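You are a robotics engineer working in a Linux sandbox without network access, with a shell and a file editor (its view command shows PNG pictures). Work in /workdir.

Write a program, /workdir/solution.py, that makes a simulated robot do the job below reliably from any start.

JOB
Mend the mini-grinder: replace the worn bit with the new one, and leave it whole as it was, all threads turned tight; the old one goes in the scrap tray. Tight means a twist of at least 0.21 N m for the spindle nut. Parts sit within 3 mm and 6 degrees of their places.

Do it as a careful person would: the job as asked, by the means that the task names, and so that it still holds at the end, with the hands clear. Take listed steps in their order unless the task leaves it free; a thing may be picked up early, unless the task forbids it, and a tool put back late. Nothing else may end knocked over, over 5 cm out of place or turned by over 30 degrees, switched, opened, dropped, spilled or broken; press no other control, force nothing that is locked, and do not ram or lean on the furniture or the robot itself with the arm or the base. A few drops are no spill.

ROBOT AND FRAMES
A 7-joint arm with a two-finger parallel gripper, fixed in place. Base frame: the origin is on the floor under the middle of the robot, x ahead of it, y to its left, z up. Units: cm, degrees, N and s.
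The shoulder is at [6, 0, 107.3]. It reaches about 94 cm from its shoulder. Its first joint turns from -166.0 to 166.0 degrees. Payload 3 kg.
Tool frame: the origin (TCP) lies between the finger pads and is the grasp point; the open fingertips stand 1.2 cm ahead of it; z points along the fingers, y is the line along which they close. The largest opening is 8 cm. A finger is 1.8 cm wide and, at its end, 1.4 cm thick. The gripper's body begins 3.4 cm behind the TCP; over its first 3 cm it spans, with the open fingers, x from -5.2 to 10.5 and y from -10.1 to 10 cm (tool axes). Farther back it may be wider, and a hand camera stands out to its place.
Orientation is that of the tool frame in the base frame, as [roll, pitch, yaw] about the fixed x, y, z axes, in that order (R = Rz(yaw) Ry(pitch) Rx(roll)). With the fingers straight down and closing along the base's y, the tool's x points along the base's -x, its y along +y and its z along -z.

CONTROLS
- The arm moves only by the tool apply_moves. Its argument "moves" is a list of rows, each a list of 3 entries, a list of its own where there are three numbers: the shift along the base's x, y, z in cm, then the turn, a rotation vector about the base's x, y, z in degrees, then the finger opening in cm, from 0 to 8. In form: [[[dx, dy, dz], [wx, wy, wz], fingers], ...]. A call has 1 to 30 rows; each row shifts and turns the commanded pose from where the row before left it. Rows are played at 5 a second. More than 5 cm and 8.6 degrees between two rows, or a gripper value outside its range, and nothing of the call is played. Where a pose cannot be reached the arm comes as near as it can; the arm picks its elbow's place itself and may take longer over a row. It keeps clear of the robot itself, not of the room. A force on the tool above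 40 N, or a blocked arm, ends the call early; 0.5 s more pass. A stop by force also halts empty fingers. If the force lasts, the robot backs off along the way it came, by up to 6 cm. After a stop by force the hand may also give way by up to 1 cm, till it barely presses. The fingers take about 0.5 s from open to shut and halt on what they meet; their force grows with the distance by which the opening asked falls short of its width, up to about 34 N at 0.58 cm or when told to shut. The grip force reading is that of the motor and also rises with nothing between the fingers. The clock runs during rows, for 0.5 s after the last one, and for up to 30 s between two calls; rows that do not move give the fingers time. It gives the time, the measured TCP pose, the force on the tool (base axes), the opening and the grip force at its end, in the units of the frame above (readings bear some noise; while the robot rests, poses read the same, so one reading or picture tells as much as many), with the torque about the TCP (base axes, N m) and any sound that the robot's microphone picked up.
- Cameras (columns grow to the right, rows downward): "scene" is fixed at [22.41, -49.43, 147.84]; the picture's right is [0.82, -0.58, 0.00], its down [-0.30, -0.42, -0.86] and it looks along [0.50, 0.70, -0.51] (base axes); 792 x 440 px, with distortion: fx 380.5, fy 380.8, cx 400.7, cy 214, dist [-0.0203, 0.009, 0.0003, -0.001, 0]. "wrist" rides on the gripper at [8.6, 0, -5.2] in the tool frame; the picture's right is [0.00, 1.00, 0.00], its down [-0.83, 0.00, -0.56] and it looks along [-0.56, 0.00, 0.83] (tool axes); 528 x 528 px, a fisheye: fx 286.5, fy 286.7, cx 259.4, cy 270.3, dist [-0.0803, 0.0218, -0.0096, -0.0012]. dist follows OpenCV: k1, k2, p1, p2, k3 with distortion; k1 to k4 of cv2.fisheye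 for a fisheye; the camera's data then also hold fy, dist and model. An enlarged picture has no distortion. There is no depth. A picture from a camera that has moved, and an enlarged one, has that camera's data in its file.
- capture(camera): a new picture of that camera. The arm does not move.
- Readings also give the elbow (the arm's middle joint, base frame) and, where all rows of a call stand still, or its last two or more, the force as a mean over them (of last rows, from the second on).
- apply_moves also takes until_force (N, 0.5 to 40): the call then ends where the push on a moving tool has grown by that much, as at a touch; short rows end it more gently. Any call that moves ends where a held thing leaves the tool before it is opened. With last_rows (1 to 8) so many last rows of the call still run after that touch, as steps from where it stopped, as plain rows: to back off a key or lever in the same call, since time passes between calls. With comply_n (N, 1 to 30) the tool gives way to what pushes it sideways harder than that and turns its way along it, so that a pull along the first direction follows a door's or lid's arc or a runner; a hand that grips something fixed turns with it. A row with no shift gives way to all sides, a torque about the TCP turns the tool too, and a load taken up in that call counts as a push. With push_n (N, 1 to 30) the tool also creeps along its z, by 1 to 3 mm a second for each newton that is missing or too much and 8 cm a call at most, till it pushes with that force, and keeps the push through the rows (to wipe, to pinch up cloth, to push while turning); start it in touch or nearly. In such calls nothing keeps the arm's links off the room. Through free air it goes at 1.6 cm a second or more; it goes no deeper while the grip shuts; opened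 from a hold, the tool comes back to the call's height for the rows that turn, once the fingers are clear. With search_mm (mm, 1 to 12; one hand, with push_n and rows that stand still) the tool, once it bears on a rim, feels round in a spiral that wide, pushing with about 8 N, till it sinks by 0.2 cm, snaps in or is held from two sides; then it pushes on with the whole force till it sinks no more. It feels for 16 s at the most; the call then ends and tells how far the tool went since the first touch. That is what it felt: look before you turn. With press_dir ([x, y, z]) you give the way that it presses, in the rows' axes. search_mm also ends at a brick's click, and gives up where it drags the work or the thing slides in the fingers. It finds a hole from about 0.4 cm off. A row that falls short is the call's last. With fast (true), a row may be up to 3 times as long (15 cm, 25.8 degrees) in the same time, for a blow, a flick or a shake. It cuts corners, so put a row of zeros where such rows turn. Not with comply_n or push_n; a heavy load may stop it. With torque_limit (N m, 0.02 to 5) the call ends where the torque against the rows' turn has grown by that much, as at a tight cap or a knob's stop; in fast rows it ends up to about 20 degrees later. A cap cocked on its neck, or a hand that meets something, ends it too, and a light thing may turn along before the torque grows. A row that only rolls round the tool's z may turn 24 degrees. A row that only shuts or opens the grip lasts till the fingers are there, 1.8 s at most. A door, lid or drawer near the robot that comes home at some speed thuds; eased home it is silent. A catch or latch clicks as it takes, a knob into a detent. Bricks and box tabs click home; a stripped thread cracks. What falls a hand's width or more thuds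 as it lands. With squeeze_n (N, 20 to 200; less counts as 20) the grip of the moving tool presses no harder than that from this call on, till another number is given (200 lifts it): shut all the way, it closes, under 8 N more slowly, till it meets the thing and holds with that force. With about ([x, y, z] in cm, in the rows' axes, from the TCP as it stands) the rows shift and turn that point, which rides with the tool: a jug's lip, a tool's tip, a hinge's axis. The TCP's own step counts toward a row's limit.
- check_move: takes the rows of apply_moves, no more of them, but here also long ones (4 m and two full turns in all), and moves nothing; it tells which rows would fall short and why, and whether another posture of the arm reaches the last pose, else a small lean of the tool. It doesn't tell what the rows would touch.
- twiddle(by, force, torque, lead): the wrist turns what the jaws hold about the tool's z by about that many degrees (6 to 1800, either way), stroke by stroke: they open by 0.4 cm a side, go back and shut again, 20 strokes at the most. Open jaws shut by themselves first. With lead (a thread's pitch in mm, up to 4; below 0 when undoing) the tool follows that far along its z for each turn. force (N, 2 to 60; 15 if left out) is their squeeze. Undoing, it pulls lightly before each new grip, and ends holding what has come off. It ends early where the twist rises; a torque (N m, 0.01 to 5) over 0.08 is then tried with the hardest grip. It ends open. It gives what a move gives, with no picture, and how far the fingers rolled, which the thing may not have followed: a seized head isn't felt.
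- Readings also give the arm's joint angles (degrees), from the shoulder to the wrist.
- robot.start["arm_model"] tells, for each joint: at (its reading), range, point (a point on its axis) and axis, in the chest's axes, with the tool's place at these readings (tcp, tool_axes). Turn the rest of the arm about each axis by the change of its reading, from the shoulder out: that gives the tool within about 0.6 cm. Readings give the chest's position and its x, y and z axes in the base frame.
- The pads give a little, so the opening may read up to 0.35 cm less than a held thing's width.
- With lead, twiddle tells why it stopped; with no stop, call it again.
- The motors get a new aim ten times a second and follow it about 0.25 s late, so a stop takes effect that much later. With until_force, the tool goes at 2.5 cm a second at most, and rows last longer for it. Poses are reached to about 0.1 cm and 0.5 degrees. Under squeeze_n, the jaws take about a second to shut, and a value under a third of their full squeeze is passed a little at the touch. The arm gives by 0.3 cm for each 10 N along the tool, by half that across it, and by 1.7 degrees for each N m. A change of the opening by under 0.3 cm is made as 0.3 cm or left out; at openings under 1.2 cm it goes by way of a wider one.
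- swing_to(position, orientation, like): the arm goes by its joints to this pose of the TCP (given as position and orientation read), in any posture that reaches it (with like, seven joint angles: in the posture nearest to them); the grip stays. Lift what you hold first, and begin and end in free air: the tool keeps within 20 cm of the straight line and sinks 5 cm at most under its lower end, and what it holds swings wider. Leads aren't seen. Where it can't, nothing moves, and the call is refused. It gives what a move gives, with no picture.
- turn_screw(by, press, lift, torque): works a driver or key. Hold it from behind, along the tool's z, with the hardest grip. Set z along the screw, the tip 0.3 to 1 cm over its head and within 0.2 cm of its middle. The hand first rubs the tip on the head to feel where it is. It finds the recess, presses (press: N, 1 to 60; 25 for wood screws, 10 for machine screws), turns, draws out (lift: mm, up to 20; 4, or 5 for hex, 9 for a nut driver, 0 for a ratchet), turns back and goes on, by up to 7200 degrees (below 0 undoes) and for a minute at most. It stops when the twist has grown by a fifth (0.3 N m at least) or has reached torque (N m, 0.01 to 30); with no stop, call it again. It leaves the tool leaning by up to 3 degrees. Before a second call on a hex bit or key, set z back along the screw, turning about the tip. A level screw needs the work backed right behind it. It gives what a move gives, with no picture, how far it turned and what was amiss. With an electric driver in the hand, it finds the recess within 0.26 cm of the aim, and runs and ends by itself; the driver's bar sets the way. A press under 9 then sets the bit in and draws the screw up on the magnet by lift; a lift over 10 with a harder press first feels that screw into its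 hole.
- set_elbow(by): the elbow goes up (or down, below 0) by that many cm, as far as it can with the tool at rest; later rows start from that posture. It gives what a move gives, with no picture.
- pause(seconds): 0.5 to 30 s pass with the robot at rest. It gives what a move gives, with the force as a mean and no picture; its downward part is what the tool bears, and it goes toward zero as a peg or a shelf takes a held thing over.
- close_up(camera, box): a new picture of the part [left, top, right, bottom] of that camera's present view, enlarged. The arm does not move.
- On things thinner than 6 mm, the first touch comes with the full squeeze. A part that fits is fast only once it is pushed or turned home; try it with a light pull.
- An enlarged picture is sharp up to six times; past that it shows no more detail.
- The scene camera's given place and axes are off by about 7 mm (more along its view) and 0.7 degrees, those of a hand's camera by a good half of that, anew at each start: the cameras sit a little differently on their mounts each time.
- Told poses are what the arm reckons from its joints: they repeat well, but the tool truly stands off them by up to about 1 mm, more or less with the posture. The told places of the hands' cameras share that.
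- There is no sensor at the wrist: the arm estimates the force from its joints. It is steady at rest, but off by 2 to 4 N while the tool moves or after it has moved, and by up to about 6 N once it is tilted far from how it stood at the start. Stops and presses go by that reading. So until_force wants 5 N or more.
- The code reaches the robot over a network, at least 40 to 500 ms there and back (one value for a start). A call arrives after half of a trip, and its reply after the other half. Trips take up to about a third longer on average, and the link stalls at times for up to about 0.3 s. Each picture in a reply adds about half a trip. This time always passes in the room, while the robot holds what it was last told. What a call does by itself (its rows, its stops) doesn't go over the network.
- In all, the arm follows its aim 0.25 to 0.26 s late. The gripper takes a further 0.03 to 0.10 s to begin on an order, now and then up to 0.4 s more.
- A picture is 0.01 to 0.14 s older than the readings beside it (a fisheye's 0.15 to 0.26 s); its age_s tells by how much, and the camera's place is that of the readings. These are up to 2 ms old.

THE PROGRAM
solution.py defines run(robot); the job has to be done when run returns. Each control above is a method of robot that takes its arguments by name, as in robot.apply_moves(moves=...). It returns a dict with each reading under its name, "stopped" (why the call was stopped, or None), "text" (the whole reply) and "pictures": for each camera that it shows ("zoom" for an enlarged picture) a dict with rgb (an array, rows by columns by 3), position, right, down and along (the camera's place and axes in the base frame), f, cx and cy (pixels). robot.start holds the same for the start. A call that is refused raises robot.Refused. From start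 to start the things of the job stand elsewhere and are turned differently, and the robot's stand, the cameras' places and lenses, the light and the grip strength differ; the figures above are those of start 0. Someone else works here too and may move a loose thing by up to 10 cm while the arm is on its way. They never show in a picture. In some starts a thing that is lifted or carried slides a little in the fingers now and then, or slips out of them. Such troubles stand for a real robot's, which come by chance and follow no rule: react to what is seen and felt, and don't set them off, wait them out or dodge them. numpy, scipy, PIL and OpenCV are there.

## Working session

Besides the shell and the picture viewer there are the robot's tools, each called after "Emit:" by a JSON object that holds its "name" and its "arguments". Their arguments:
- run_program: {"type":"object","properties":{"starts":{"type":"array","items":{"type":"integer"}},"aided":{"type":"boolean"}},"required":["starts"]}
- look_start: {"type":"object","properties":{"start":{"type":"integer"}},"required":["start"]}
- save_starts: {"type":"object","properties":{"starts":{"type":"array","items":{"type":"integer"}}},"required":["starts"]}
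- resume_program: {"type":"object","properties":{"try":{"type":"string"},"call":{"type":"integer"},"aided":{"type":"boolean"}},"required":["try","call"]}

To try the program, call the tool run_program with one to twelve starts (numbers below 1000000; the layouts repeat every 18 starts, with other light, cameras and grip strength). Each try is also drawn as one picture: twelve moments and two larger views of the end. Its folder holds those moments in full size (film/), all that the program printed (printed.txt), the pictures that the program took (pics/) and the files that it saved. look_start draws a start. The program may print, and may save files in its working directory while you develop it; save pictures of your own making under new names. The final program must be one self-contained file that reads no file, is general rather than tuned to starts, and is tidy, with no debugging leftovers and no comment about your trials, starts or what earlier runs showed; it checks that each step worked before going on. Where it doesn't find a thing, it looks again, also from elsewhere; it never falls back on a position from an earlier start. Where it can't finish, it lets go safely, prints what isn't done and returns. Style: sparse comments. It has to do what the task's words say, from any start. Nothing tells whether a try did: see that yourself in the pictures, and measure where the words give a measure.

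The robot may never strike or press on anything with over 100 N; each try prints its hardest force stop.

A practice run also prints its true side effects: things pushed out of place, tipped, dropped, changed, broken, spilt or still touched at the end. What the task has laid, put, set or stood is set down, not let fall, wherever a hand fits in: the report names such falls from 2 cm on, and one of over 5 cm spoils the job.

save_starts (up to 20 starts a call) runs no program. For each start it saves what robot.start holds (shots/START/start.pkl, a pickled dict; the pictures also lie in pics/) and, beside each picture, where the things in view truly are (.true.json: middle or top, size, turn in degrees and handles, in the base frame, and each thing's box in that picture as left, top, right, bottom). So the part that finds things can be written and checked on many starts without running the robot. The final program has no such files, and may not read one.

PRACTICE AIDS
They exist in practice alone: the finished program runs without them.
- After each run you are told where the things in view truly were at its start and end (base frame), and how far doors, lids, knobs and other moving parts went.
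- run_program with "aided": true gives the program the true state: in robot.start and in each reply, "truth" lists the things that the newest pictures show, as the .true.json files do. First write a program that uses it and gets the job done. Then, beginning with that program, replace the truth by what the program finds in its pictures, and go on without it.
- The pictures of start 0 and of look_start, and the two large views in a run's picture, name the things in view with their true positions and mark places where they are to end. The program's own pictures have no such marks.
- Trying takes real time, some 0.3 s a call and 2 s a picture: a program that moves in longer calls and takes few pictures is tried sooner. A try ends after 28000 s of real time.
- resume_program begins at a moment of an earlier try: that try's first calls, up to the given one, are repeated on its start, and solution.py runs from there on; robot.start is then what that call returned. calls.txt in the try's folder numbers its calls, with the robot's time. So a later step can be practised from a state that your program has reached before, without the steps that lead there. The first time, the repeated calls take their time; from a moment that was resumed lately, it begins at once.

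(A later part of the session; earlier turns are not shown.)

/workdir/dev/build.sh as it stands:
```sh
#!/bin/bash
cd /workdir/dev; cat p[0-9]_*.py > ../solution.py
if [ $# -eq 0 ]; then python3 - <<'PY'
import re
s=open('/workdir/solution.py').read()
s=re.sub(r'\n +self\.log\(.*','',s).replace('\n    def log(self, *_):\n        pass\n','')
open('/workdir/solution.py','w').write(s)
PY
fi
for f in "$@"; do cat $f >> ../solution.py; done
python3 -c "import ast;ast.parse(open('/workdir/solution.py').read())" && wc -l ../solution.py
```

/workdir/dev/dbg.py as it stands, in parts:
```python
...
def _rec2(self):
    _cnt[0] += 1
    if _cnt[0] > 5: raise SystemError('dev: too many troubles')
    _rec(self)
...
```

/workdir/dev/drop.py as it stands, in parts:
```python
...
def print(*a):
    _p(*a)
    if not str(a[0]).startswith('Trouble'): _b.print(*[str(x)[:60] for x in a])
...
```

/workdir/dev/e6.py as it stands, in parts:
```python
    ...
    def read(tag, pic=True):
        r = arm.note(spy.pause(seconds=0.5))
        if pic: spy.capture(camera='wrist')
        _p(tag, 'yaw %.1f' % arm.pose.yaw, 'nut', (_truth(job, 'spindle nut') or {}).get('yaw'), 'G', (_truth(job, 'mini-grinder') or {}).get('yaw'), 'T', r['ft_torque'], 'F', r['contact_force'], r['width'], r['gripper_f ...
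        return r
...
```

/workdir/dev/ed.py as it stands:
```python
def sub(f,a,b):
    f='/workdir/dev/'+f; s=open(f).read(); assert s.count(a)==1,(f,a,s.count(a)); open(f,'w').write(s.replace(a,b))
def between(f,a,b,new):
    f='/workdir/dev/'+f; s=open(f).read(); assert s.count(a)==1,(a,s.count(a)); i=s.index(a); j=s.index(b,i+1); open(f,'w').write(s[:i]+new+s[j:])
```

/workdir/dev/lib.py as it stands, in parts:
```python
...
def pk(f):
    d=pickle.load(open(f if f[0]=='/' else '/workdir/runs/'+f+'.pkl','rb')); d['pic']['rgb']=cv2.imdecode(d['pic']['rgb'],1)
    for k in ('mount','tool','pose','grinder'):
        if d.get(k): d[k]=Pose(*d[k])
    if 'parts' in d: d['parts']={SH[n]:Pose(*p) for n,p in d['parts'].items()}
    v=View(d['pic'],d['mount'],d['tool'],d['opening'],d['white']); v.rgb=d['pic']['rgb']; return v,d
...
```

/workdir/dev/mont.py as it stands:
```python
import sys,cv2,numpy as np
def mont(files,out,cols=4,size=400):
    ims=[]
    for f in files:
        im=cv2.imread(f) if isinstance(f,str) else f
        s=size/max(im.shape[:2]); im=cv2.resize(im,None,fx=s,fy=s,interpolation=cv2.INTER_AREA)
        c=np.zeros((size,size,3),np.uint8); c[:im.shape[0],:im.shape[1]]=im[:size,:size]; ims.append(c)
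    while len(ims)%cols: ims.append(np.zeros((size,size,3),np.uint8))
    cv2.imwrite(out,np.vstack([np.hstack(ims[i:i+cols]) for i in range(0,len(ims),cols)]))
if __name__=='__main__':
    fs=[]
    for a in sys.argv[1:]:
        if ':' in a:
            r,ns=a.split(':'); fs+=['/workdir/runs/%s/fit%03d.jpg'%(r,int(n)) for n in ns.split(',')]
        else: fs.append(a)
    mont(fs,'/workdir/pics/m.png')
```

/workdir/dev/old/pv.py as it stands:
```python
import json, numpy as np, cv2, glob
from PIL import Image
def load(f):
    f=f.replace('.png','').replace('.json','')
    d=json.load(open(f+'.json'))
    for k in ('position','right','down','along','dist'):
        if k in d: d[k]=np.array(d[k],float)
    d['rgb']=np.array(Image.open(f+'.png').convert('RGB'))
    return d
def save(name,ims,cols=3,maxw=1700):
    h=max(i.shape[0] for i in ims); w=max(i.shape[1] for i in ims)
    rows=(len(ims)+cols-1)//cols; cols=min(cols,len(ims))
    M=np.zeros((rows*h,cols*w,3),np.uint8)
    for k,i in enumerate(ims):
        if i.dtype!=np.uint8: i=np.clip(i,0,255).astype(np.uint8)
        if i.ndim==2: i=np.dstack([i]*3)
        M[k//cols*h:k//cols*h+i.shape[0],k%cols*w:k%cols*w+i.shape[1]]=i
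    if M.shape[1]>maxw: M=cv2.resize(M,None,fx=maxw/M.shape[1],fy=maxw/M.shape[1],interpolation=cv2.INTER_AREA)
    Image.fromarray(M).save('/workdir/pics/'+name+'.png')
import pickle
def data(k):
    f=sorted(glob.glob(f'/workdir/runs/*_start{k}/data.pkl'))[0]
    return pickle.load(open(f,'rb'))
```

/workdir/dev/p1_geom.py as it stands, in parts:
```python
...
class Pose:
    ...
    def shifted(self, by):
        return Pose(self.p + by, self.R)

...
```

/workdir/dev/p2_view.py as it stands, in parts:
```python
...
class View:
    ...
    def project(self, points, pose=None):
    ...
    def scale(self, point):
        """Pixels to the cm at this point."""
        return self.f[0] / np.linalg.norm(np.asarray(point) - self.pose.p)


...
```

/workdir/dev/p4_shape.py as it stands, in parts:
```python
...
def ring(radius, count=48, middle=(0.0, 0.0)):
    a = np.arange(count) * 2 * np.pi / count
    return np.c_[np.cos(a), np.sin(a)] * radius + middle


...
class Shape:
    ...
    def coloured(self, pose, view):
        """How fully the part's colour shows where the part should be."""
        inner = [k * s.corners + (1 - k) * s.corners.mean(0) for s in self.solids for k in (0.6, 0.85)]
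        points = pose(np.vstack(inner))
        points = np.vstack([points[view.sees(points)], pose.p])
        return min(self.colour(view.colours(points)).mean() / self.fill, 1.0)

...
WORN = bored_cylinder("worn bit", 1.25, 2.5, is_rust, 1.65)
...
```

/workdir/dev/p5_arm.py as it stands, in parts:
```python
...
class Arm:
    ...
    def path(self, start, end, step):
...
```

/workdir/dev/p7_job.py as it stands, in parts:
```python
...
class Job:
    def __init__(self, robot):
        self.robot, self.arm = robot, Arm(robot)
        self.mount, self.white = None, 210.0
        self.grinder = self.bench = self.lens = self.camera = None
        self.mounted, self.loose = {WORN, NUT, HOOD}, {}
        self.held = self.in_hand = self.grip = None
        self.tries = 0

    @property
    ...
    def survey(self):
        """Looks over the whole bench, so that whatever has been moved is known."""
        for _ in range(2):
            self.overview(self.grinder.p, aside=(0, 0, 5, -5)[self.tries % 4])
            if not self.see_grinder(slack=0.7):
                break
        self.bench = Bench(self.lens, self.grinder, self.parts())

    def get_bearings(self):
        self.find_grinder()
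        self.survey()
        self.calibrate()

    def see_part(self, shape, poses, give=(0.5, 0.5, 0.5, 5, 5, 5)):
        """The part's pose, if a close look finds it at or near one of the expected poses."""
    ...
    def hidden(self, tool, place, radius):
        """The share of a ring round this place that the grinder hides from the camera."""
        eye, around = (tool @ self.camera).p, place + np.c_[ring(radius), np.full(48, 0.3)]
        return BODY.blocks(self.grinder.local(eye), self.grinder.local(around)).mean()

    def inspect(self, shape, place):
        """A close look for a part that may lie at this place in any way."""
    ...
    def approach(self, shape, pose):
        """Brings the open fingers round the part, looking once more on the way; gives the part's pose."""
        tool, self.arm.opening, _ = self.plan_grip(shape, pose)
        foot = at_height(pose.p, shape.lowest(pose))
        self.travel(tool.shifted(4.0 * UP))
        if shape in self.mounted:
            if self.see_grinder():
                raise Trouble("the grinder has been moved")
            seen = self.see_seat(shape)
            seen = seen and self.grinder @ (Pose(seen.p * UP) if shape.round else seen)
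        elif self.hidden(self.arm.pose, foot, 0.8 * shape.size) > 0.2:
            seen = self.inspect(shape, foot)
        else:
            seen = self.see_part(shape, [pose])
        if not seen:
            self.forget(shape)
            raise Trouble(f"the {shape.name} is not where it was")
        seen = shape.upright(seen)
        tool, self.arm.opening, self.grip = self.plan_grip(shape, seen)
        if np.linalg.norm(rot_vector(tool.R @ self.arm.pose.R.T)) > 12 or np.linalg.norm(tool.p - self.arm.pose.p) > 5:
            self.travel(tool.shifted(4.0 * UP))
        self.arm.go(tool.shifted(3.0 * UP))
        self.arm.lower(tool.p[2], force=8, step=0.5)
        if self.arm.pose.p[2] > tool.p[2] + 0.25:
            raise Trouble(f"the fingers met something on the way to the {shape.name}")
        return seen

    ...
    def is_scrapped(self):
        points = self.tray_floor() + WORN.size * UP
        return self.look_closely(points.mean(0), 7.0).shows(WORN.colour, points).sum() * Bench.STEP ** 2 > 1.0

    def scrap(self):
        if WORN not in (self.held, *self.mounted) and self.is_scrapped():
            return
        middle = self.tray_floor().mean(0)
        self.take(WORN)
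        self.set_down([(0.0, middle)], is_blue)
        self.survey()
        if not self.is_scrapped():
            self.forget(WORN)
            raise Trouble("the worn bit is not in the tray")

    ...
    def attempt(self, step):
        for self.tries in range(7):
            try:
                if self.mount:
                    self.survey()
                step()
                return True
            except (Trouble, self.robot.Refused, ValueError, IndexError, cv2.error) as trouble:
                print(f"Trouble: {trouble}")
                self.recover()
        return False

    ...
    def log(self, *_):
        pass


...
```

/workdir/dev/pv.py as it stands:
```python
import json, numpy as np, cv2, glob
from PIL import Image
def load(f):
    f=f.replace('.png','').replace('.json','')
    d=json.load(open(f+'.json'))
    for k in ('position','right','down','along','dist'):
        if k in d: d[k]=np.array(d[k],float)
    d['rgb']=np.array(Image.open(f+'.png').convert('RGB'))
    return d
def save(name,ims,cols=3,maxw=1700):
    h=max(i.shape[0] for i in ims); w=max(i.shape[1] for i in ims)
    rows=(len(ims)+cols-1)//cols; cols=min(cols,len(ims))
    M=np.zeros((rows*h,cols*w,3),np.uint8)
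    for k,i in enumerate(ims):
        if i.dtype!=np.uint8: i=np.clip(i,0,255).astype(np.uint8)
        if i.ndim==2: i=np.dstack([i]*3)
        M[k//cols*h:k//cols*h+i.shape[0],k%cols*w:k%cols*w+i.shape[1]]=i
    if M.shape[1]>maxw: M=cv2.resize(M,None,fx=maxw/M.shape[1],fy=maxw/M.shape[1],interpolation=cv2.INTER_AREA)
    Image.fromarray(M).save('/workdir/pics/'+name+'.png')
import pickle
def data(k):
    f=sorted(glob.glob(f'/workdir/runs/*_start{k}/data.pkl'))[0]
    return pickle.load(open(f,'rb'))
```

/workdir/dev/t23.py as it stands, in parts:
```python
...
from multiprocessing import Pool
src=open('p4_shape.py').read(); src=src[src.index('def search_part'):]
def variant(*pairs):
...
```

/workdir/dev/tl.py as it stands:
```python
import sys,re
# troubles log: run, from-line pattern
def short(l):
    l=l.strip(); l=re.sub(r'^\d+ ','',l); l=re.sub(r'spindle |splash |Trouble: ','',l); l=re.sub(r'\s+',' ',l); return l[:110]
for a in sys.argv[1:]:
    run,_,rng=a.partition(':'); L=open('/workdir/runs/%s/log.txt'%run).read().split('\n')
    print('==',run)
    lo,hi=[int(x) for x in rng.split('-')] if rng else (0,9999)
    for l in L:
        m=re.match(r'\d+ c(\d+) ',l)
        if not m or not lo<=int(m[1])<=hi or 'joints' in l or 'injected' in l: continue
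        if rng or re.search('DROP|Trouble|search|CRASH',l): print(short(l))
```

View /workdir/pics/m.png

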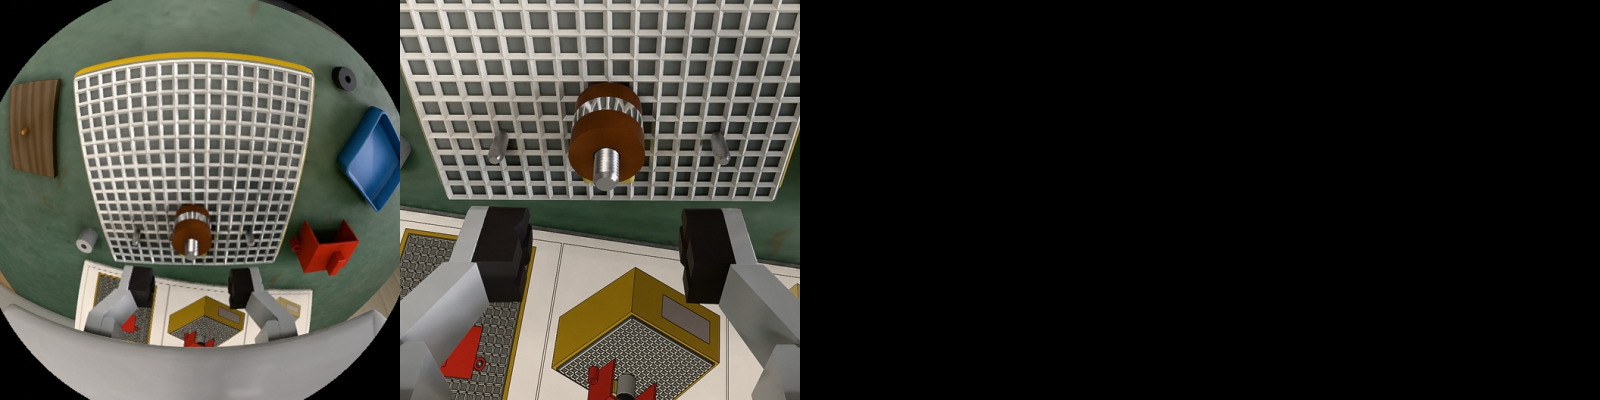

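```bash
cd /workdir/dev; python3 mont.py ../runs/024_start104/pics/123_wrist.png ../runs/024_start104/pics/124_zoom.png; cat > /tmp/e.py <<'EOF'
import sys; sys.path.insert(0,'/workdir/dev')
from ed import *
sub('p7_job.py','''        elif self.hidden(self.arm.pose, foot, 0.8 * shape.size) > 0.2:
            seen = self.inspect(shape, foot)
        else:
            seen = self.see_part(shape, [pose])
''','''        else:
            near = [pose] + [pose.shifted(np.r_[step, 0]) for step in ring(0.45, 6)]
            in_view = self.hidden(self.arm.pose, foot, 0.8 * shape.size) < 0.2
            seen = in_view and self.see_part(shape, near) or self.inspect(shape, foot)
''')
sub('p4_shape.py','.mean() / self.fill, 1.0)','.mean() / 0.6, 1.0)')
sub('p7_job.py','''        if WORN not in (self.held, *self.mounted) and self.is_scrapped():
            return
''','''        """A bit that has fallen into the tray is taken up and set down again, if the fingers can get at it."""
        if (self.scrapped or self.tries > 4 and not self.held) and self.is_scrapped():
            return
        self.scrapped = False
''')
sub('p7_job.py','''        self.survey()
        if not self.is_scrapped():
''','''        self.scrapped = True
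        self.survey()
        if not self.is_scrapped():
''')
sub('p7_job.py','        self.tries = 0\n','        self.tries, self.scrapped = 0, False\n')
EOF
python3 /tmp/e.py
```

```text
(no output)
```

View /workdir/pics/m.png

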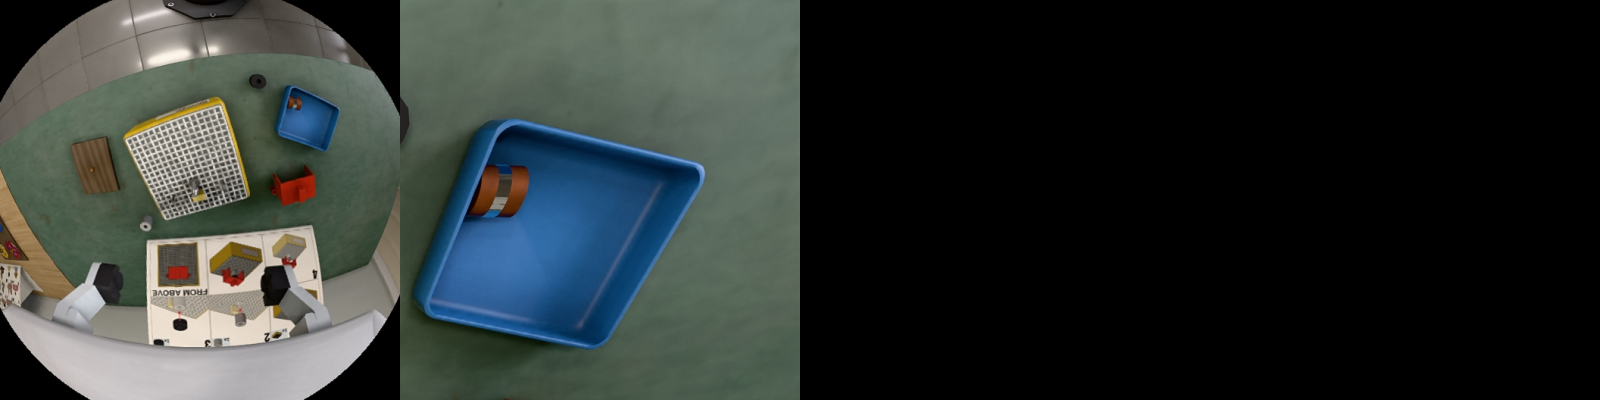

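```bash
cd /workdir/dev; cat > /tmp/e.py <<'EOF'
import sys; sys.path.insert(0,'/workdir/dev')
from ed import *
sub('p7_job.py','''        if (self.scrapped or self.tries > 4 and not self.held) and self.is_scrapped():
            return
        self.scrapped = False
''','''        self.scrapped = (self.scrapped or self.tries > 4 and not self.held) and self.is_scrapped()
        if self.scrapped:
            return
''')
sub('dbg.py','_cnt[0] > 5','_cnt[0] > 16')
EOF
python3 /tmp/e.py; cat > drop2.py <<'EOF'
SEED = 2; ODDS = {'splash hood': 0.3, 'worn bit': 1.0}
_run2 = run
def run(robot):
    if 'truth' in robot.start and abs(robot.start['truth'][0]['centre'][0] - 62.5) < .1: Job.travel = _trav
    _run2(robot)
EOF
./build.sh dbg.py drop.py drop2.py
```

```text
1597 ../solution.py
```

Emit:
{"name": "run_program", "arguments": {"starts": [104,70,71,72,73,74,75,76,77,78], "aided": true}}

```text
start 104: the program ran to its end; ended at 643 s after 244 calls; force stops 0; side effects: none; picture: runs/025_start104/film.png
truly, at the start (base frame, cm): mini-grinder middle [62.5, 36.9, 78.8], turned -37.0 degrees; new bit middle [81.4, 37.5, 74.2], turned -98.0 degrees; splash hood middle [64.4, 39.5, 83.9], turned -37.0 degrees; spindle nut middle [64.0, 38.9, 84.1], turned -37.0 degrees; worn bit middle [64.0, 38.9, 82.1], turned -37.0 degrees; mini scrap top [42.9, 50.1, 73.4], turned -66.0 degrees; scrap tray middle [42.9, 50.1, 74.4], turned -66.0 degrees
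truly, at the end (base frame, cm): mini-grinder middle [62.5, 37.0, 78.8], turned -36.0 degrees; new bit middle [63.9, 38.9, 82.1], turned 160.0 degrees; splash hood middle [64.3, 39.5, 83.9], turned -36.0 degrees; spindle nut middle [63.9, 38.9, 84.1], turned 113.0 degrees; worn bit middle [42.9, 50.0, 74.6], turned -36.0 degrees; mini scrap top [42.9, 50.1, 73.4], turned -66.0 degrees; scrap tray middle [42.9, 50.1, 74.4], turned -66.0 degrees; spares board middle [75.6, 21.4, 74.0], turned -51.0 degrees; grinder leaflet middle [80.7, 62.5, 86.3], turned -50.0 degrees
Done.

start 70: the program ran to its end; ended at 789 s after 374 calls; force stops 0; side effects: none; picture: runs/025_start70/film.png
truly, at the start (base frame, cm): mini-grinder middle [57.8, 42.9, 78.8], turned -85.0 degrees; new bit middle [72.3, 29.3, 74.6], turned -66.0 degrees; splash hood middle [60.9, 43.2, 83.9], turned -85.0 degrees; spindle nut middle [60.2, 43.1, 84.1], turned -85.0 degrees; worn bit middle [60.2, 43.1, 82.1], turned -85.0 degrees; mini scrap top [36.3, 59.2, 73.4], turned -63.0 degrees
truly, at the end (base frame, cm): mini-grinder middle [57.8, 42.9, 78.8], turned -86.0 degrees; new bit middle [60.2, 43.0, 82.1], turned -70.0 degrees; splash hood middle [61.0, 43.1, 83.9], turned -86.0 degrees; spindle nut middle [60.2, 43.1, 84.1], turned 56.0 degrees; worn bit middle [35.8, 58.9, 74.6], turned -38.0 degrees; mini scrap top [36.2, 59.1, 73.4], turned -62.0 degrees; grinder leaflet middle [80.1, 57.4, 86.3], turned -51.0 degrees; spares board middle [80.2, 28.5, 74.0], turned -44.0 degrees; scrap tray middle [36.2, 59.1, 74.4], turned -62.0 degrees
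Done.

start 71: the program ran to its end; ended at 1044 s after 555 calls; force stops 0; side effects: none; picture: runs/025_start71/film.png
truly, at the start (base frame, cm): mini-grinder middle [63.0, 32.2, 78.8], turned -9.0 degrees; new bit middle [75.7, 15.7, 74.2], turned 76.0 degrees; splash hood middle [63.5, 35.3, 83.9], turned -9.0 degrees; spindle nut middle [63.4, 34.6, 84.1], turned -9.0 degrees; worn bit middle [63.4, 34.6, 82.1], turned -9.0 degrees; mini scrap top [38.4, 44.1, 73.4], turned -56.0 degrees
truly, at the end (base frame, cm): mini-grinder middle [63.2, 34.3, 78.8], turned -11.0 degrees; new bit middle [63.6, 36.7, 82.1], turned 36.0 degrees; splash hood middle [63.8, 37.5, 83.9], turned -11.0 degrees; worn bit middle [37.2, 44.4, 74.6], turned 19.0 degrees; mini scrap top [38.4, 44.1, 73.4], turned -55.0 degrees; scrap tray middle [38.4, 44.1, 74.4], turned -55.0 degrees; grinder leaflet middle [87.4, 42.4, 86.3], turned -43.0 degrees; spares board middle [82.8, 20.2, 74.0], turned -31.0 degrees
Done.

start 72: the program ran to its end; ended at 814 s after 370 calls; force stops 0; side effects: none; picture: runs/025_start72/film.png
truly, at the start (base frame, cm): mini-grinder middle [49.7, 46.2, 78.8], turned -66.0 degrees; new bit middle [66.5, 35.7, 74.2], turned 137.0 degrees; splash hood middle [52.6, 47.5, 83.9], turned -66.0 degrees; spindle nut middle [51.9, 47.2, 84.1], turned -66.0 degrees; worn bit middle [51.9, 47.2, 82.1], turned -66.0 degrees; mini scrap top [36.5, 64.6, 73.4], turned -57.0 degrees
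truly, at the end (base frame, cm): mini-grinder middle [49.7, 46.2, 78.8], turned -65.0 degrees; new bit middle [51.8, 47.2, 82.1], turned 168.0 degrees; splash hood middle [52.5, 47.5, 83.9], turned -65.0 degrees; spindle nut middle [51.9, 47.2, 84.1], turned -135.0 degrees; worn bit middle [36.5, 64.2, 74.6], turned -61.0 degrees; mini scrap top [36.5, 64.6, 73.4], turned -57.0 degrees; scrap tray middle [36.5, 64.6, 74.4], turned -57.0 degrees; grinder leaflet middle [66.9, 69.4, 86.3], turned -33.0 degrees; spares board middle [65.0, 21.1, 74.0], turned -56.0 degrees
Done.

start 73: the program ran to its end; ended at 574 s after 228 calls; force stops 0; side effects: mini worn was dropped, not set down; picture: runs/025_start73/film.png
truly, at the start (base frame, cm): mini-grinder middle [44.2, 28.3, 78.8], turned -41.0 degrees; new bit middle [64.9, 20.4, 74.2], turned 173.0 degrees; splash hood middle [46.3, 30.7, 83.9], turned -41.0 degrees; mini scrap top [37.1, 47.7, 73.4], turned -37.0 degrees; scrap tray middle [37.1, 47.7, 74.4], turned -37.0 degrees
truly, at the end (base frame, cm): mini-grinder middle [44.2, 28.4, 78.8], turned -41.0 degrees; new bit middle [64.9, 20.4, 74.2], turned 173.0 degrees; splash hood middle [28.2, 37.8, 76.3], turned -42.0 degrees; worn bit middle [50.3, 48.1, 74.3], turned -141.0 degrees; mini scrap top [37.0, 47.8, 73.4], turned -37.0 degrees; grinder leaflet middle [65.7, 48.2, 86.3], turned -44.0 degrees; scrap tray middle [37.0, 47.8, 74.4], turned -37.0 degrees; spares board middle [70.5, 11.9, 74.0], turned -30.0 degrees
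Not done: put the worn bit in the scrap tray; fit the new bit; screw t

start 74: the program ran to its end; ended at 1334 s after 747 calls; force stops 0; side effects: mini scrap was pushed out of place; picture: runs/025_start74/film.png
truly, at the start (base frame, cm): mini-grinder middle [42.5, 34.6, 78.8], turned -52.0 degrees; new bit middle [54.9, 15.7, 74.2], turned 61.0 degrees; splash hood middle [45.0, 36.5, 83.9], turned -52.0 degrees; spindle nut middle [44.4, 36.1, 84.1], turned -52.0 degrees; worn bit middle [44.4, 36.1, 82.1], turned -52.0 degrees; mini scrap top [25.3, 46.8, 73.4], turned -63.0 degrees; scrap tray middle [25.3, 46.8, 74.4], turned -63.0 degrees; grinder leaflet middle [56.9, 55.6, 86.3], turned -55.0 degrees
truly, at the end (base frame, cm): mini-grinder middle [42.4, 34.6, 78.8], turned -52.0 degrees; new bit middle [44.3, 36.1, 82.1], turned 61.0 degrees; splash hood middle [34.1, 59.2, 75.5], turned 119.0 degrees; spindle nut middle [30.6, 40.2, 74.1], turned -18.0 degrees; worn bit middle [31.6, 46.0, 74.6], turned -50.0 degrees; mini scrap top [31.6, 45.4, 73.4], turned -64.0 degrees; scrap tray middle [31.6, 45.4, 74.4], turned -64.0 degrees; grinder leaflet middle [56.9, 55.6, 86.3], turned -55.0 degrees
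Not done: screw the nut on tight; fit the hood; see that the worn bit

start 75: the program ran to its end; ended at 732 s after 328 calls; force stops 0; side effects: none; picture: runs/025_start75/film.png
truly, at the start (base frame, cm): mini-grinder middle [60.1, 40.8, 78.8], turned -48.0 degrees; new bit middle [67.5, 18.8, 75.2], turned 128.0 degrees; splash hood middle [62.4, 42.9, 83.9], turned -48.0 degrees; spindle nut middle [61.9, 42.4, 84.1], turned -48.0 degrees; worn bit middle [61.9, 42.4, 82.1], turned -48.0 degrees; mini scrap top [33.8, 55.1, 73.4], turned -11.0 degrees; scrap tray middle [33.8, 55.1, 74.4], turned -11.0 degrees
truly, at the end (base frame, cm): mini-grinder middle [60.1, 40.9, 78.8], turned -48.0 degrees; new bit middle [61.9, 42.4, 82.1], turned 75.0 degrees; splash hood middle [62.4, 42.9, 83.9], turned -48.0 degrees; spindle nut middle [61.9, 42.5, 84.1], turned -48.0 degrees; worn bit middle [34.0, 55.4, 74.7], turned 42.0 degrees; mini scrap top [33.8, 55.1, 73.4], turned -11.0 degrees; grinder leaflet middle [73.0, 63.2, 86.3], turned -52.0 degrees; spares board middle [70.7, 17.9, 74.0], turned -63.0 degrees; scrap tray middle [33.8, 55.1, 74.4], turned -11.0 degrees
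Done.

start 76: the program ran to its end; ended at 2307 s after 1110 calls; force stops 0; side effects: none; picture: runs/025_start76/film.png
truly, at the start (base frame, cm): mini-grinder middle [58.7, 45.6, 78.8], turned -82.0 degrees; new bit middle [68.7, 29.0, 74.2], turned 148.0 degrees; splash hood middle [61.8, 46.0, 83.9], turned -82.0 degrees; spindle nut middle [61.1, 45.9, 84.1], turned -82.0 degrees; worn bit middle [61.1, 45.9, 82.1], turned -82.0 degrees; mini scrap top [42.7, 60.5, 73.4], turned -71.0 degrees; scrap tray middle [42.7, 60.5, 74.4], turned -71.0 degrees
truly, at the end (base frame, cm): mini-grinder middle [58.7, 45.6, 78.8], turned -82.0 degrees; new bit middle [61.1, 46.0, 82.1], turned -92.0 degrees; splash hood middle [75.0, 13.8, 76.3], turned -82.0 degrees; spindle nut middle [61.1, 45.9, 84.1], turned 143.0 degrees; worn bit middle [42.5, 60.3, 74.6], turned -82.0 degrees; mini scrap top [42.7, 60.5, 73.4], turned -71.0 degrees; spares board middle [75.9, 33.9, 74.0], turned -36.0 degrees; grinder leaflet middle [77.0, 65.1, 86.3], turned -47.0 degrees; scrap tray middle [42.7, 60.5, 74.4], turned -71.0 degrees
Not done: screw the nut on tight; fit the hood; see that the worn bit

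start 77: the program ran to its end; ended at 706 s after 313 calls; force stops 0; side effects: none; picture: runs/025_start77/film.png
truly, at the start (base frame, cm): mini-grinder middle [66.9, 40.7, 78.8], turned -57.0 degrees; new bit middle [69.2, 22.3, 74.2], turned 74.0 degrees; splash hood middle [69.6, 42.4, 83.9], turned -57.0 degrees; spindle nut middle [68.9, 42.0, 84.1], turned -57.0 degrees; worn bit middle [68.9, 42.0, 82.1], turned -57.0 degrees; mini scrap top [45.9, 62.1, 73.4], turned -44.0 degrees
truly, at the end (base frame, cm): mini-grinder middle [66.9, 40.8, 78.8], turned -57.0 degrees; new bit middle [69.0, 42.1, 82.1], turned 32.0 degrees; splash hood middle [69.5, 42.5, 83.9], turned -57.0 degrees; spindle nut middle [68.9, 42.1, 84.1], turned 114.0 degrees; worn bit middle [45.7, 61.9, 74.6], turned 139.0 degrees; mini scrap top [45.9, 62.1, 73.4], turned -44.0 degrees; grinder leaflet middle [82.0, 61.4, 86.3], turned -40.0 degrees; spares board middle [83.2, 28.5, 74.0], turned -71.0 degrees; scrap tray middle [45.9, 62.1, 74.4], turned -44.0 degrees
Done.

start 78: the program ran to its end; ended at 1021 s after 470 calls; force stops 0; side effects: none; picture: runs/025_start78/film.png
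truly, at the start (base frame, cm): mini-grinder middle [52.4, 23.5, 78.8], turned -19.0 degrees; new bit middle [62.6, 11.1, 74.2], turned 96.0 degrees; splash hood middle [53.4, 26.5, 83.9], turned -19.0 degrees; spindle nut middle [53.1, 25.8, 84.1], turned -19.0 degrees; worn bit middle [53.1, 25.8, 82.1], turned -19.0 degrees; mini scrap top [33.5, 41.5, 73.4], turned -47.0 degrees
truly, at the end (base frame, cm): mini-grinder middle [52.3, 23.6, 78.8], turned -19.0 degrees; new bit middle [53.1, 25.9, 82.1], turned -113.0 degrees; splash hood middle [53.3, 26.6, 83.9], turned -19.0 degrees; spindle nut middle [53.1, 25.9, 84.1], turned -172.0 degrees; worn bit middle [33.6, 41.3, 74.6], turned -19.0 degrees; mini scrap top [33.5, 41.5, 73.4], turned -47.0 degrees; scrap tray middle [33.5, 41.5, 74.4], turned -47.0 degrees; spares board middle [71.3, 11.6, 74.0], turned -74.0 degrees; grinder leaflet middle [78.1, 43.6, 86.3], turned -44.0 degrees
Done.
```

```bash
cd /workdir/dev; for s in 71 73 74 76; do echo "== $s"; grep -E "Trouble|DROP|grinder shift" ../runs/025_start$s/log.txt | grep -v injected | sed 's/^[0-9]* //; s/Trouble: //; s/spindle //;s/splash //' | cut -c1-90; done
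```

```text
== 71
c42 grinder shift [ 0.02  0.03 -0.08] 0.0
c80 DROP nut at [  2.55 -19.47   1.5 ]
c99 a move fell short
c103 grinder shift [0.33 2.01 0.09] -1.7
c118 grinder shift [ 0.01  0.1  -0.08] 0.1
c128 DROP worn bit at [-25.94   2.32   0.19]
c166 the worn bit was not found
c204 the worn bit was not found
c256 DROP new bit at [ 15.81 -18.29  -3.35]
c274 a move was stopped: stopped in row 4: the held thing left the tool; the commanded pos
c293 a move was stopped: stopped in row 4: the held thing left the tool; the commanded pos
c309 the fingers did not close on the new bit
c491 DROP hood at [-4.62  4.26 11.7 ]
c538 grinder shift [-0.05  0.01  0.09] 0.2
c550 grinder shift [ 0.   -0.03 -0.13] -0.3
== 73
c51 DROP hood at [-0.02  0.77 11.81]
c113 grinder shift [-0.01  0.06 -0.03] 0.1
c123 DROP worn bit at [-12.76   5.36   7.39]
c132 there is no room to take the worn bit
c151 there is no room to take the worn bit
c163 there is no room to take the worn bit
c181 there is no room to take the worn bit
c200 there is no room to take the worn bit
c227 there is no room to take the worn bit
== 74
c50 DROP hood at [-11.69   2.38  11.66]
c79 DROP nut at [-0.13  0.03 10.77]
c175 the nut was not found
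c267 the nut was not found
c363 grinder shift [-0.06  0.06 -0.04] 0.3
c373 DROP worn bit at [-20.06  -8.69   0.05]
c421 DROP new bit at [ 2.86 -0.47  7.25]
c495 the fingers did not close on the nut
c516 the fingers met something on the way to the nut
c541 DROP nut at [-9.51 -7.24  6.65]
c627 the nut was not found
c719 the nut was not found
c731 there is no room to take the nut
c746 the nut is not where it was
== 76
c79 DROP nut at [ -2.09 -19.63   5.44]
c103 DROP worn bit at [-16.93 -16.3    1.45]
c207 DROP nut at [ -9.66 -23.36  -1.28]
c374 the nut does not get tight
c521 the nut does not get tight
c602 grinder shift [-0.01 -0.    0.06] 0.0
c612 grinder shift [ 0.03 -0.01 -0.07] -0.0
c668 the nut does not get tight
c815 the nut does not get tight
c962 the nut does not get tight
c1109 the nut does not get tight
```

```bash
cd /workdir/dev; grep -E " c(2[0-9][0-9]|3[0-7][0-9]) " ../runs/025_start76/log.txt | sed 's/^[0-9]* //' | cut -c1-230 | head -60; echo; python3 tl.py 025_start71:80-110
```

```text
c204 #23 held spindle nut [-0.    0.07  1.2 ] ax [ 0.34  0.01 -0.94] s0.95 err [-0.14  0.02 -0.05]
c207 DROP spindle nut at [ -9.66 -23.36  -1.28]
c207 Trouble: injected
c215 #24 search spindle nut [37.45 53.01 73.64] tilt 1 s0.91 err [ 0.05  0.11 -0.06]
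c218 #25 see spindle nut [37.56 52.95 73.7 ] tilt 1 s0.85 err [ 0.16  0.05 -0.  ]
c224 #26 held spindle nut [-0.07  0.04  1.17] ax [-0.  0. -1.] s0.97 err [0.21 0.07 0.02]
c229 #27 held spindle nut [-0.08  0.02  1.16] ax [-0.01  0.   -1.  ] s0.99 err [0.22 0.03 0.06]
c231 lowered spindle nut 0.41
c232 apply_moves [61.21, 45.93, 85.3] ['the tool went since the first touch: [0.11, 0.03, -1.13]', 'stopped in row 2: it sank and bears again, or is held from two sides; the commanded pose is now the measured one']
c233 felt spindle nut -0.39
c239 #28 see spindle nut [61.18 45.97 84.17] tilt 1 s0.97 err [0.18 0.07 0.07]
c243 joints apply_moves [52.3, 46.0, -15.7, 84.7, 14.5, 51.1, 114.0] [61.11, 45.94, 85.06]
c243 apply_moves [61.11, 45.94, 85.06] []
c246 joints apply_moves [39.7, 41.4, 0.2, 84.1, -0.5, 54.7, 31.8] [61.22, 45.97, 89.19]
c249 #29 see spindle nut [61.24 46.01 84.2 ] tilt 1 s0.97 err [0.14 0.01 0.1 ]
c253 joints apply_moves [53.5, 46.3, -17.4, 84.7, 15.8, 51.3, 113.1] [61.16, 45.86, 85.02]
c253 apply_moves [61.16, 45.86, 85.02] []
c256 joints apply_moves [40.8, 41.2, -1.2, 84.6, 0.8, 54.1, 30.9] [61.19, 45.92, 89.14]
c259 #30 see spindle nut [61.25 45.92 84.2 ] tilt 0 s1.00 err [0.15 0.02 0.1 ]
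c263 joints apply_moves [53.0, 46.0, -16.7, 85.1, 15.7, 50.8, 113.0] [61.06, 45.93, 85.08]
c263 apply_moves [61.06, 45.93, 85.08] []
c269 #31 see spindle nut [61.21 45.91 84.17] tilt 0 s0.97 err [0.11 0.01 0.07]
c273 apply_moves [61.14, 45.92, 85.02] []
c279 #32 see spindle nut [61.22 46.   84.2 ] tilt 1 s0.98 err [ 0.12 -0.    0.1 ]
c283 apply_moves [61.08, 45.95, 85.06] []
c289 #33 see spindle nut [61.23 45.93 84.19] tilt 0 s0.96 err [0.13 0.03 0.09]
c293 apply_moves [61.14, 45.9, 85.02] []
c299 #34 see spindle nut [61.25 45.91 84.21] tilt 1 s0.98 err [0.15 0.01 0.11]
c303 apply_moves [61.15, 45.92, 85.09] []
c309 #35 see spindle nut [61.26 45.92 84.2 ] tilt 0 s0.95 err [0.16 0.02 0.1 ]
c313 apply_moves [61.13, 45.88, 85.01] []
c319 #36 see spindle nut [61.25 45.94 84.21] tilt 0 s0.97 err [0.15 0.04 0.11]
c323 apply_moves [61.11, 45.91, 85.1] []
c329 #37 see spindle nut [61.25 45.91 84.19] tilt 0 s0.97 err [0.15 0.01 0.09]
c333 apply_moves [61.13, 45.92, 85.05] []
c339 #38 see spindle nut [61.26 45.97 84.21] tilt 0 s0.97 err [0.16 0.07 0.11]
c343 apply_moves [61.13, 45.99, 85.05] []
c349 #39 see spindle nut [61.23 46.   84.22] tilt 1 s0.97 err [0.13 0.   0.12]
c353 apply_moves [61.12, 45.95, 85.16] []
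c359 #40 see spindle nut [61.26 46.01 84.2 ] tilt 1 s0.97 err [0.16 0.01 0.1 ]
c363 apply_moves [61.14, 45.86, 85.06] []
c369 #41 see spindle nut [61.25 45.92 84.2 ] tilt 1 s0.95 err [0.15 0.02 0.1 ]
c373 apply_moves [61.09, 45.91, 85.06] []
c374 Trouble: the nut does not get tight

== 025_start71
c80 DROP nut at [ 2.55 -19.47 1.5 ]
c88 #7 search nut [63.42 15.41 73.7 ] tilt 0 s0.81 err [0.12 0.11 0. ]
c95 #8 see worn bit [63.39 34.63 82.27] tilt 0 s0.71 err [-0.01 0.03 0.17]
c99 a move fell short
c103 grinder shift [0.33 2.01 0.09] -1.7
c110 #9 search worn bit [84.51 20.72 74.16] tilt 88 s0.15
```

```bash
cd /workdir/dev; cat > t25.py <<'EOF'
import pickle,glob,re
for run in sorted(glob.glob('/workdir/runs/0(1[58]|2[135])_*'.replace('(1[58]|2[135])','[12][13458]'))):
    fs=sorted(glob.glob(run+'/fit*.pkl'))
    if not fs: continue
    seq={'spindle nut':[], 'new bit':[]}
    for f in fs:
        d=pickle.load(open(f,'rb'))
        for t in d.get('truth') or []:
            if t['name'] in seq:
                x=int(round(t.get('tilt',0)/30)*30)
                if not seq[t['name']] or seq[t['name']][-1]!=x: seq[t['name']].append(x)
    L=open(run+'/log.txt').read()
    if any(max(v+[0])>120 for v in seq.values()): print(run[14:],seq,re.findall(r'(?:lowered|felt) spindle nut \S+',L),len(re.findall('twiddle [0-9]',L)),'Done' in L)
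d=pickle.load(open('/workdir/runs/025_start76/fit028.pkl','rb')); print([t for t in d['truth'] if t['name'] in ('spindle nut','new bit')])
EOF
python3 t25.py
```

```text
015_start6 {'spindle nut': [0], 'new bit': [90, 150, 180]} ['lowered spindle nut 0.33', 'felt spindle nut -0.04'] 5 True
018_start6 {'spindle nut': [0], 'new bit': [90, 180]} ['lowered spindle nut 0.37', 'felt spindle nut -0.03'] 2 True
021_start37 {'spindle nut': [0, 180], 'new bit': [0]} [] 0 False
023_start64 {'spindle nut': [0, 180], 'new bit': [0]} [] 0 False
023_start65 {'spindle nut': [0], 'new bit': [90, 180]} ['lowered spindle nut 0.02'] 2 True
023_start67 {'spindle nut': [0], 'new bit': [0, 90, 180]} ['lowered spindle nut -0.0'] 2 True
023_start68 {'spindle nut': [0, 180], 'new bit': [0, 90]} [] 0 False
025_start74 {'spindle nut': [0, 180], 'new bit': [0]} [] 0 False
025_start76 {'spindle nut': [0, 180], 'new bit': [90, 0]} ['lowered spindle nut 0.41', 'felt spindle nut -0.39'] 0 False
025_start78 {'spindle nut': [0], 'new bit': [90, 180]} ['lowered spindle nut 0.39', 'felt spindle nut -0.01'] 2 True
[{'name': 'new bit', 'centre': [61.1, 46.0, 82.1], 'size': [2.5, 2.5, 2.5], 'yaw': -81.0, 'tilt': 0, 'foot_top_z': [80.9, 83.4]}, {'name': 'spindle nut', 'centre': [61.0, 45.9, 84.1], 'size': [2.8, 2.8, 1.4], 'yaw': 144.0, 'tilt': 180, 'foot_top_z': [83.4, 84.8]}]
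```

```bash
cd /workdir/dev; cat > t26.py <<'EOF'
from lib import *
rows={0:[],180:[]}
for run in ('025_start76','025_start74','023_start68','023_start64','025_start78'):
    for f in sorted(glob.glob('/workdir/runs/%s/fit*.pkl'%run)):
        d=pickle.load(open(f,'rb'))
        if d['name']!='spindle nut' or d['score']<.8: continue
        T=[t for t in d['truth'] or [] if t['name']=='spindle nut']
        if not T or T[0]['centre'][2]>84.3 and not d['held'] or 83<T[0]['centre'][2]<84.3: continue
        k=T[0]['tilt']
        k=0 if k<30 else 180 if k>150 else None
        if k is None: continue
        v,d=pk(f); u=v.project(d['pose'].p).astype(int); r=int(2.0*v.scale(d['pose'].p))
        im=cv2.getRectSubPix(v.rgb,(2*r,2*r),(float(u[0]),float(u[1]))); im=cv2.resize(im,(300,300))
        im=(255*(im/255.)**.55).astype(np.uint8); cv2.putText(im,'%s %s %d'%(run[-2:],f[-7:-4],k),(5,20),0,.6,(255,255,0),2)
        rows[k].append(im)
print(len(rows[0]),len(rows[180]))
save('m',rows[0][:10:2]+rows[180][:10],5,1500)
EOF
python3 t26.py
```

```text
12 12
```

View /workdir/pics/m.png

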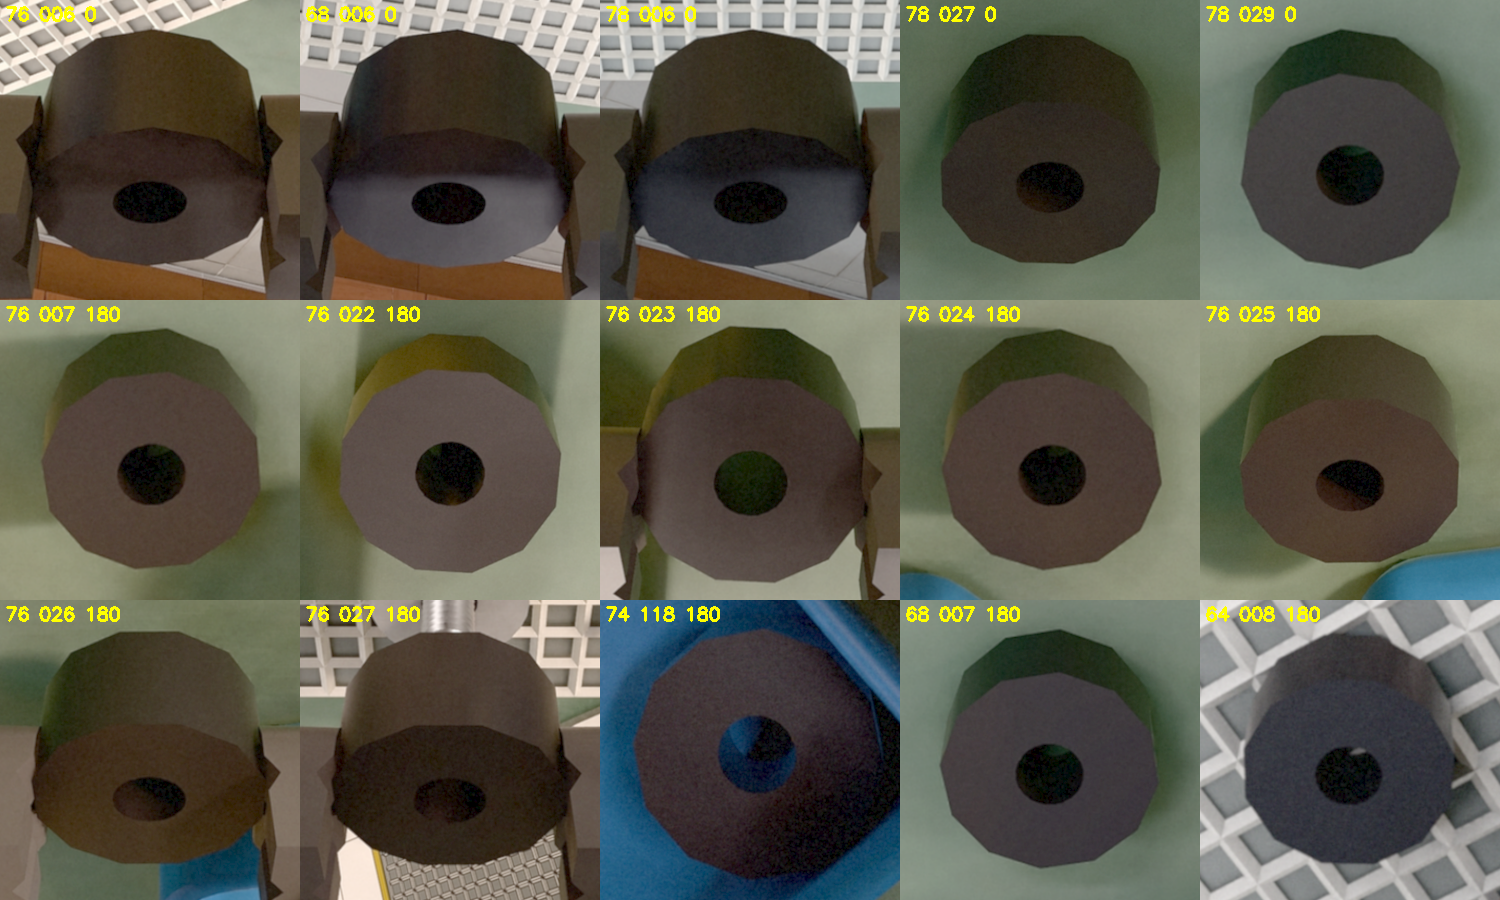

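```bash
cd /workdir/dev; python3 - <<'EOF'
import json,glob
for s in range(18):
    for f in glob.glob('/workdir/shots/%d/pics/*.true.json'%s):
        T=json.load(open(f)); T=T if isinstance(T,list) else T.get('things',T)
        t=[t for t in T if t['name']=='new bit']
        if t and t[0].get('tilt'): print(s,{k:t[0][k] for k in ('centre','yaw','tilt')},[b['centre'] for b in T if 'board' in b['name']])
EOF
for r in 018_start6 025_start78 025_start70; do echo == $r; grep -E "new bit" ../runs/$r/log.txt | sed 's/^[0-9]* //' | cut -c1-100 | head -12; done; sed -n 1,12p ../runs/024_start100/printed.txt; ls ../runs/024_start100 | grep -v -E "fit|look"
```

```text
4 {'centre': [68.7, 29.0, 74.2], 'yaw': 148.0, 'tilt': 90} []
4 {'centre': [68.7, 29.0, 74.2], 'yaw': 148.0, 'tilt': 90} []
6 {'centre': [62.6, 11.1, 74.2], 'yaw': 96.0, 'tilt': 90} []
6 {'centre': [62.6, 11.1, 74.2], 'yaw': 96.0, 'tilt': 90} []
11 {'centre': [70.8, 20.4, 74.2], 'yaw': -55.0, 'tilt': 90} []
11 {'centre': [70.8, 20.4, 74.2], 'yaw': -55.0, 'tilt': 90} []
16 {'centre': [72.3, 29.3, 74.6], 'yaw': -66.0, 'tilt': 25} []
16 {'centre': [72.3, 29.3, 74.6], 'yaw': -66.0, 'tilt': 25} []
== 018_start6
c35 #1 search new bit [62.62 11.2  74.34] tilt 90 s0.96 err [0.02 0.1  0.14]
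c120 #11 see new bit [62.65 11.19 74.27] tilt 90 s0.98 err [0.05 0.09 0.07]
c126 #12 held new bit [-0.01  0.06  1.8 ] ax [-0.98 -0.01  0.19] s0.57 err [0.02 0.09 0.05]
c136 #13 search new bit [68.36 15.03 75.12] tilt 83 s0.72 err [ 0.16  0.03 -0.08]
c139 #14 see new bit [67.98 15.28 75.02] tilt 81 s0.68 err [-0.22  0.28 -0.18]
c145 #15 held new bit [0.13 0.04 0.66] ax [ 0.76  0.03 -0.65] s0.92 err [-0.04  0.02 -0.12]
c150 #16 held new bit [0.11 0.07 0.5 ] ax [ 0.83  0.01 -0.56] s1.00 err [-0.02  0.11 -0.01]
c163 #17 see new bit [73.5  -1.68 74.34] tilt 0 s0.96 err [-0.    0.12  0.14]
c169 #18 held new bit [0.02 0.06 0.88] ax [-0.  0. -1.] s0.95 err [-0.1   0.1   0.03]
c174 #19 held new bit [0.01 0.06 0.95] ax [-0.  0. -1.] s0.93 err [-0.03  0.17  0.03]
c176 lowered new bit 2.4
c178 felt new bit -0.04
== 025_start78
c34 #1 search new bit [62.67 11.12 74.33] tilt 90 s0.83 err [0.07 0.02 0.13]
c143 #14 see new bit [62.7  11.06 74.32] tilt 90 s0.91 err [ 0.1  -0.04  0.12]
c149 #15 held new bit [ 0.02 -0.    1.27] ax [ 1.    0.01 -0.09] s0.92 err [ 0.15 -0.03  0.09]
c152 DROP new bit at [ 17.91 -15.13  -0.66]
c160 #16 search new bit [59.47  5.93 74.36] tilt 90 s0.98 err [ 0.07 -0.07  0.06]
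c164 #17 see new bit [59.47  5.91 74.31] tilt 90 s0.00 err [ 7.07 -0.39  0.01]
c169 #18 search new bit [59.51  5.97 74.36] tilt 0 s0.00 err [ 7.11 -0.33  0.06]
c169 Trouble: the new bit is not where it was
c177 #19 search new bit [52.42  6.27 74.34] tilt 90 s0.98 err [ 0.02 -0.03  0.04]
c181 #20 see new bit [52.43  6.26 74.38] tilt 90 s0.99 err [ 0.03 -0.04  0.08]
c188 #21 held new bit [-0.02 -0.06  1.6 ] ax [ 0.86  0.07 -0.51] s1.00 err [ 0.08 -0.06  0.15]
c193 #22 held new bit [ 0.03 -0.09  1.56] ax [ 0.86  0.06 -0.51] s1.00 err [-0.    0.1  -0.03]
== 025_start70
c35 #1 search new bit [72.32 29.17 74.64] tilt 25 s0.96 err [ 0.02 -0.13  0.04]
c195 #21 see new bit [72.21 29.15 74.6 ] tilt 25 s1.00 err [-0.09 -0.15  0.  ]
c201 #22 held new bit [0.04 0.04 1.2 ] ax [-0.07  0.   -1.  ] s0.99 err [-0.09 -0.16  0.01]
c204 DROP new bit at [14.31 10.69 -0.17]
c212 #23 search new bit [72.47 28.86 74.22] tilt 0 s0.93 err [ 0.07 -0.14  0.02]
c215 #24 see new bit [72.49 28.84 74.26] tilt 0 s0.96 err [ 0.09 -0.16  0.06]
c221 #25 held new bit [-0.02 -0.04  0.91] ax [-0.01 -0.   -1.  ] s0.99 err [ 0.03 -0.14 -0.02]
c226 #26 held new bit [-0.03 -0.05  1.14] ax [-0.02 -0.   -1.  ] s0.93 err [ 0.07 -0.1  -0.03]
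c230 #27 held new bit [-0.02 -0.04  1.13] ax [-0.02  0.   -1.  ] s0.95 err [ 0.05 -0.17 -0.05]
c232 lowered new bit 0.02
c238 #28 see new bit [60.2  42.94 82.15] tilt 1 s0.79 err [-0.   -0.16  0.05]
c238 seat new bit [ 0.    0.03 -0.  ] 0.51
691 c240 Done.
calls.txt
film
film.png
log.txt
pics
printed.txt
solution.py
```

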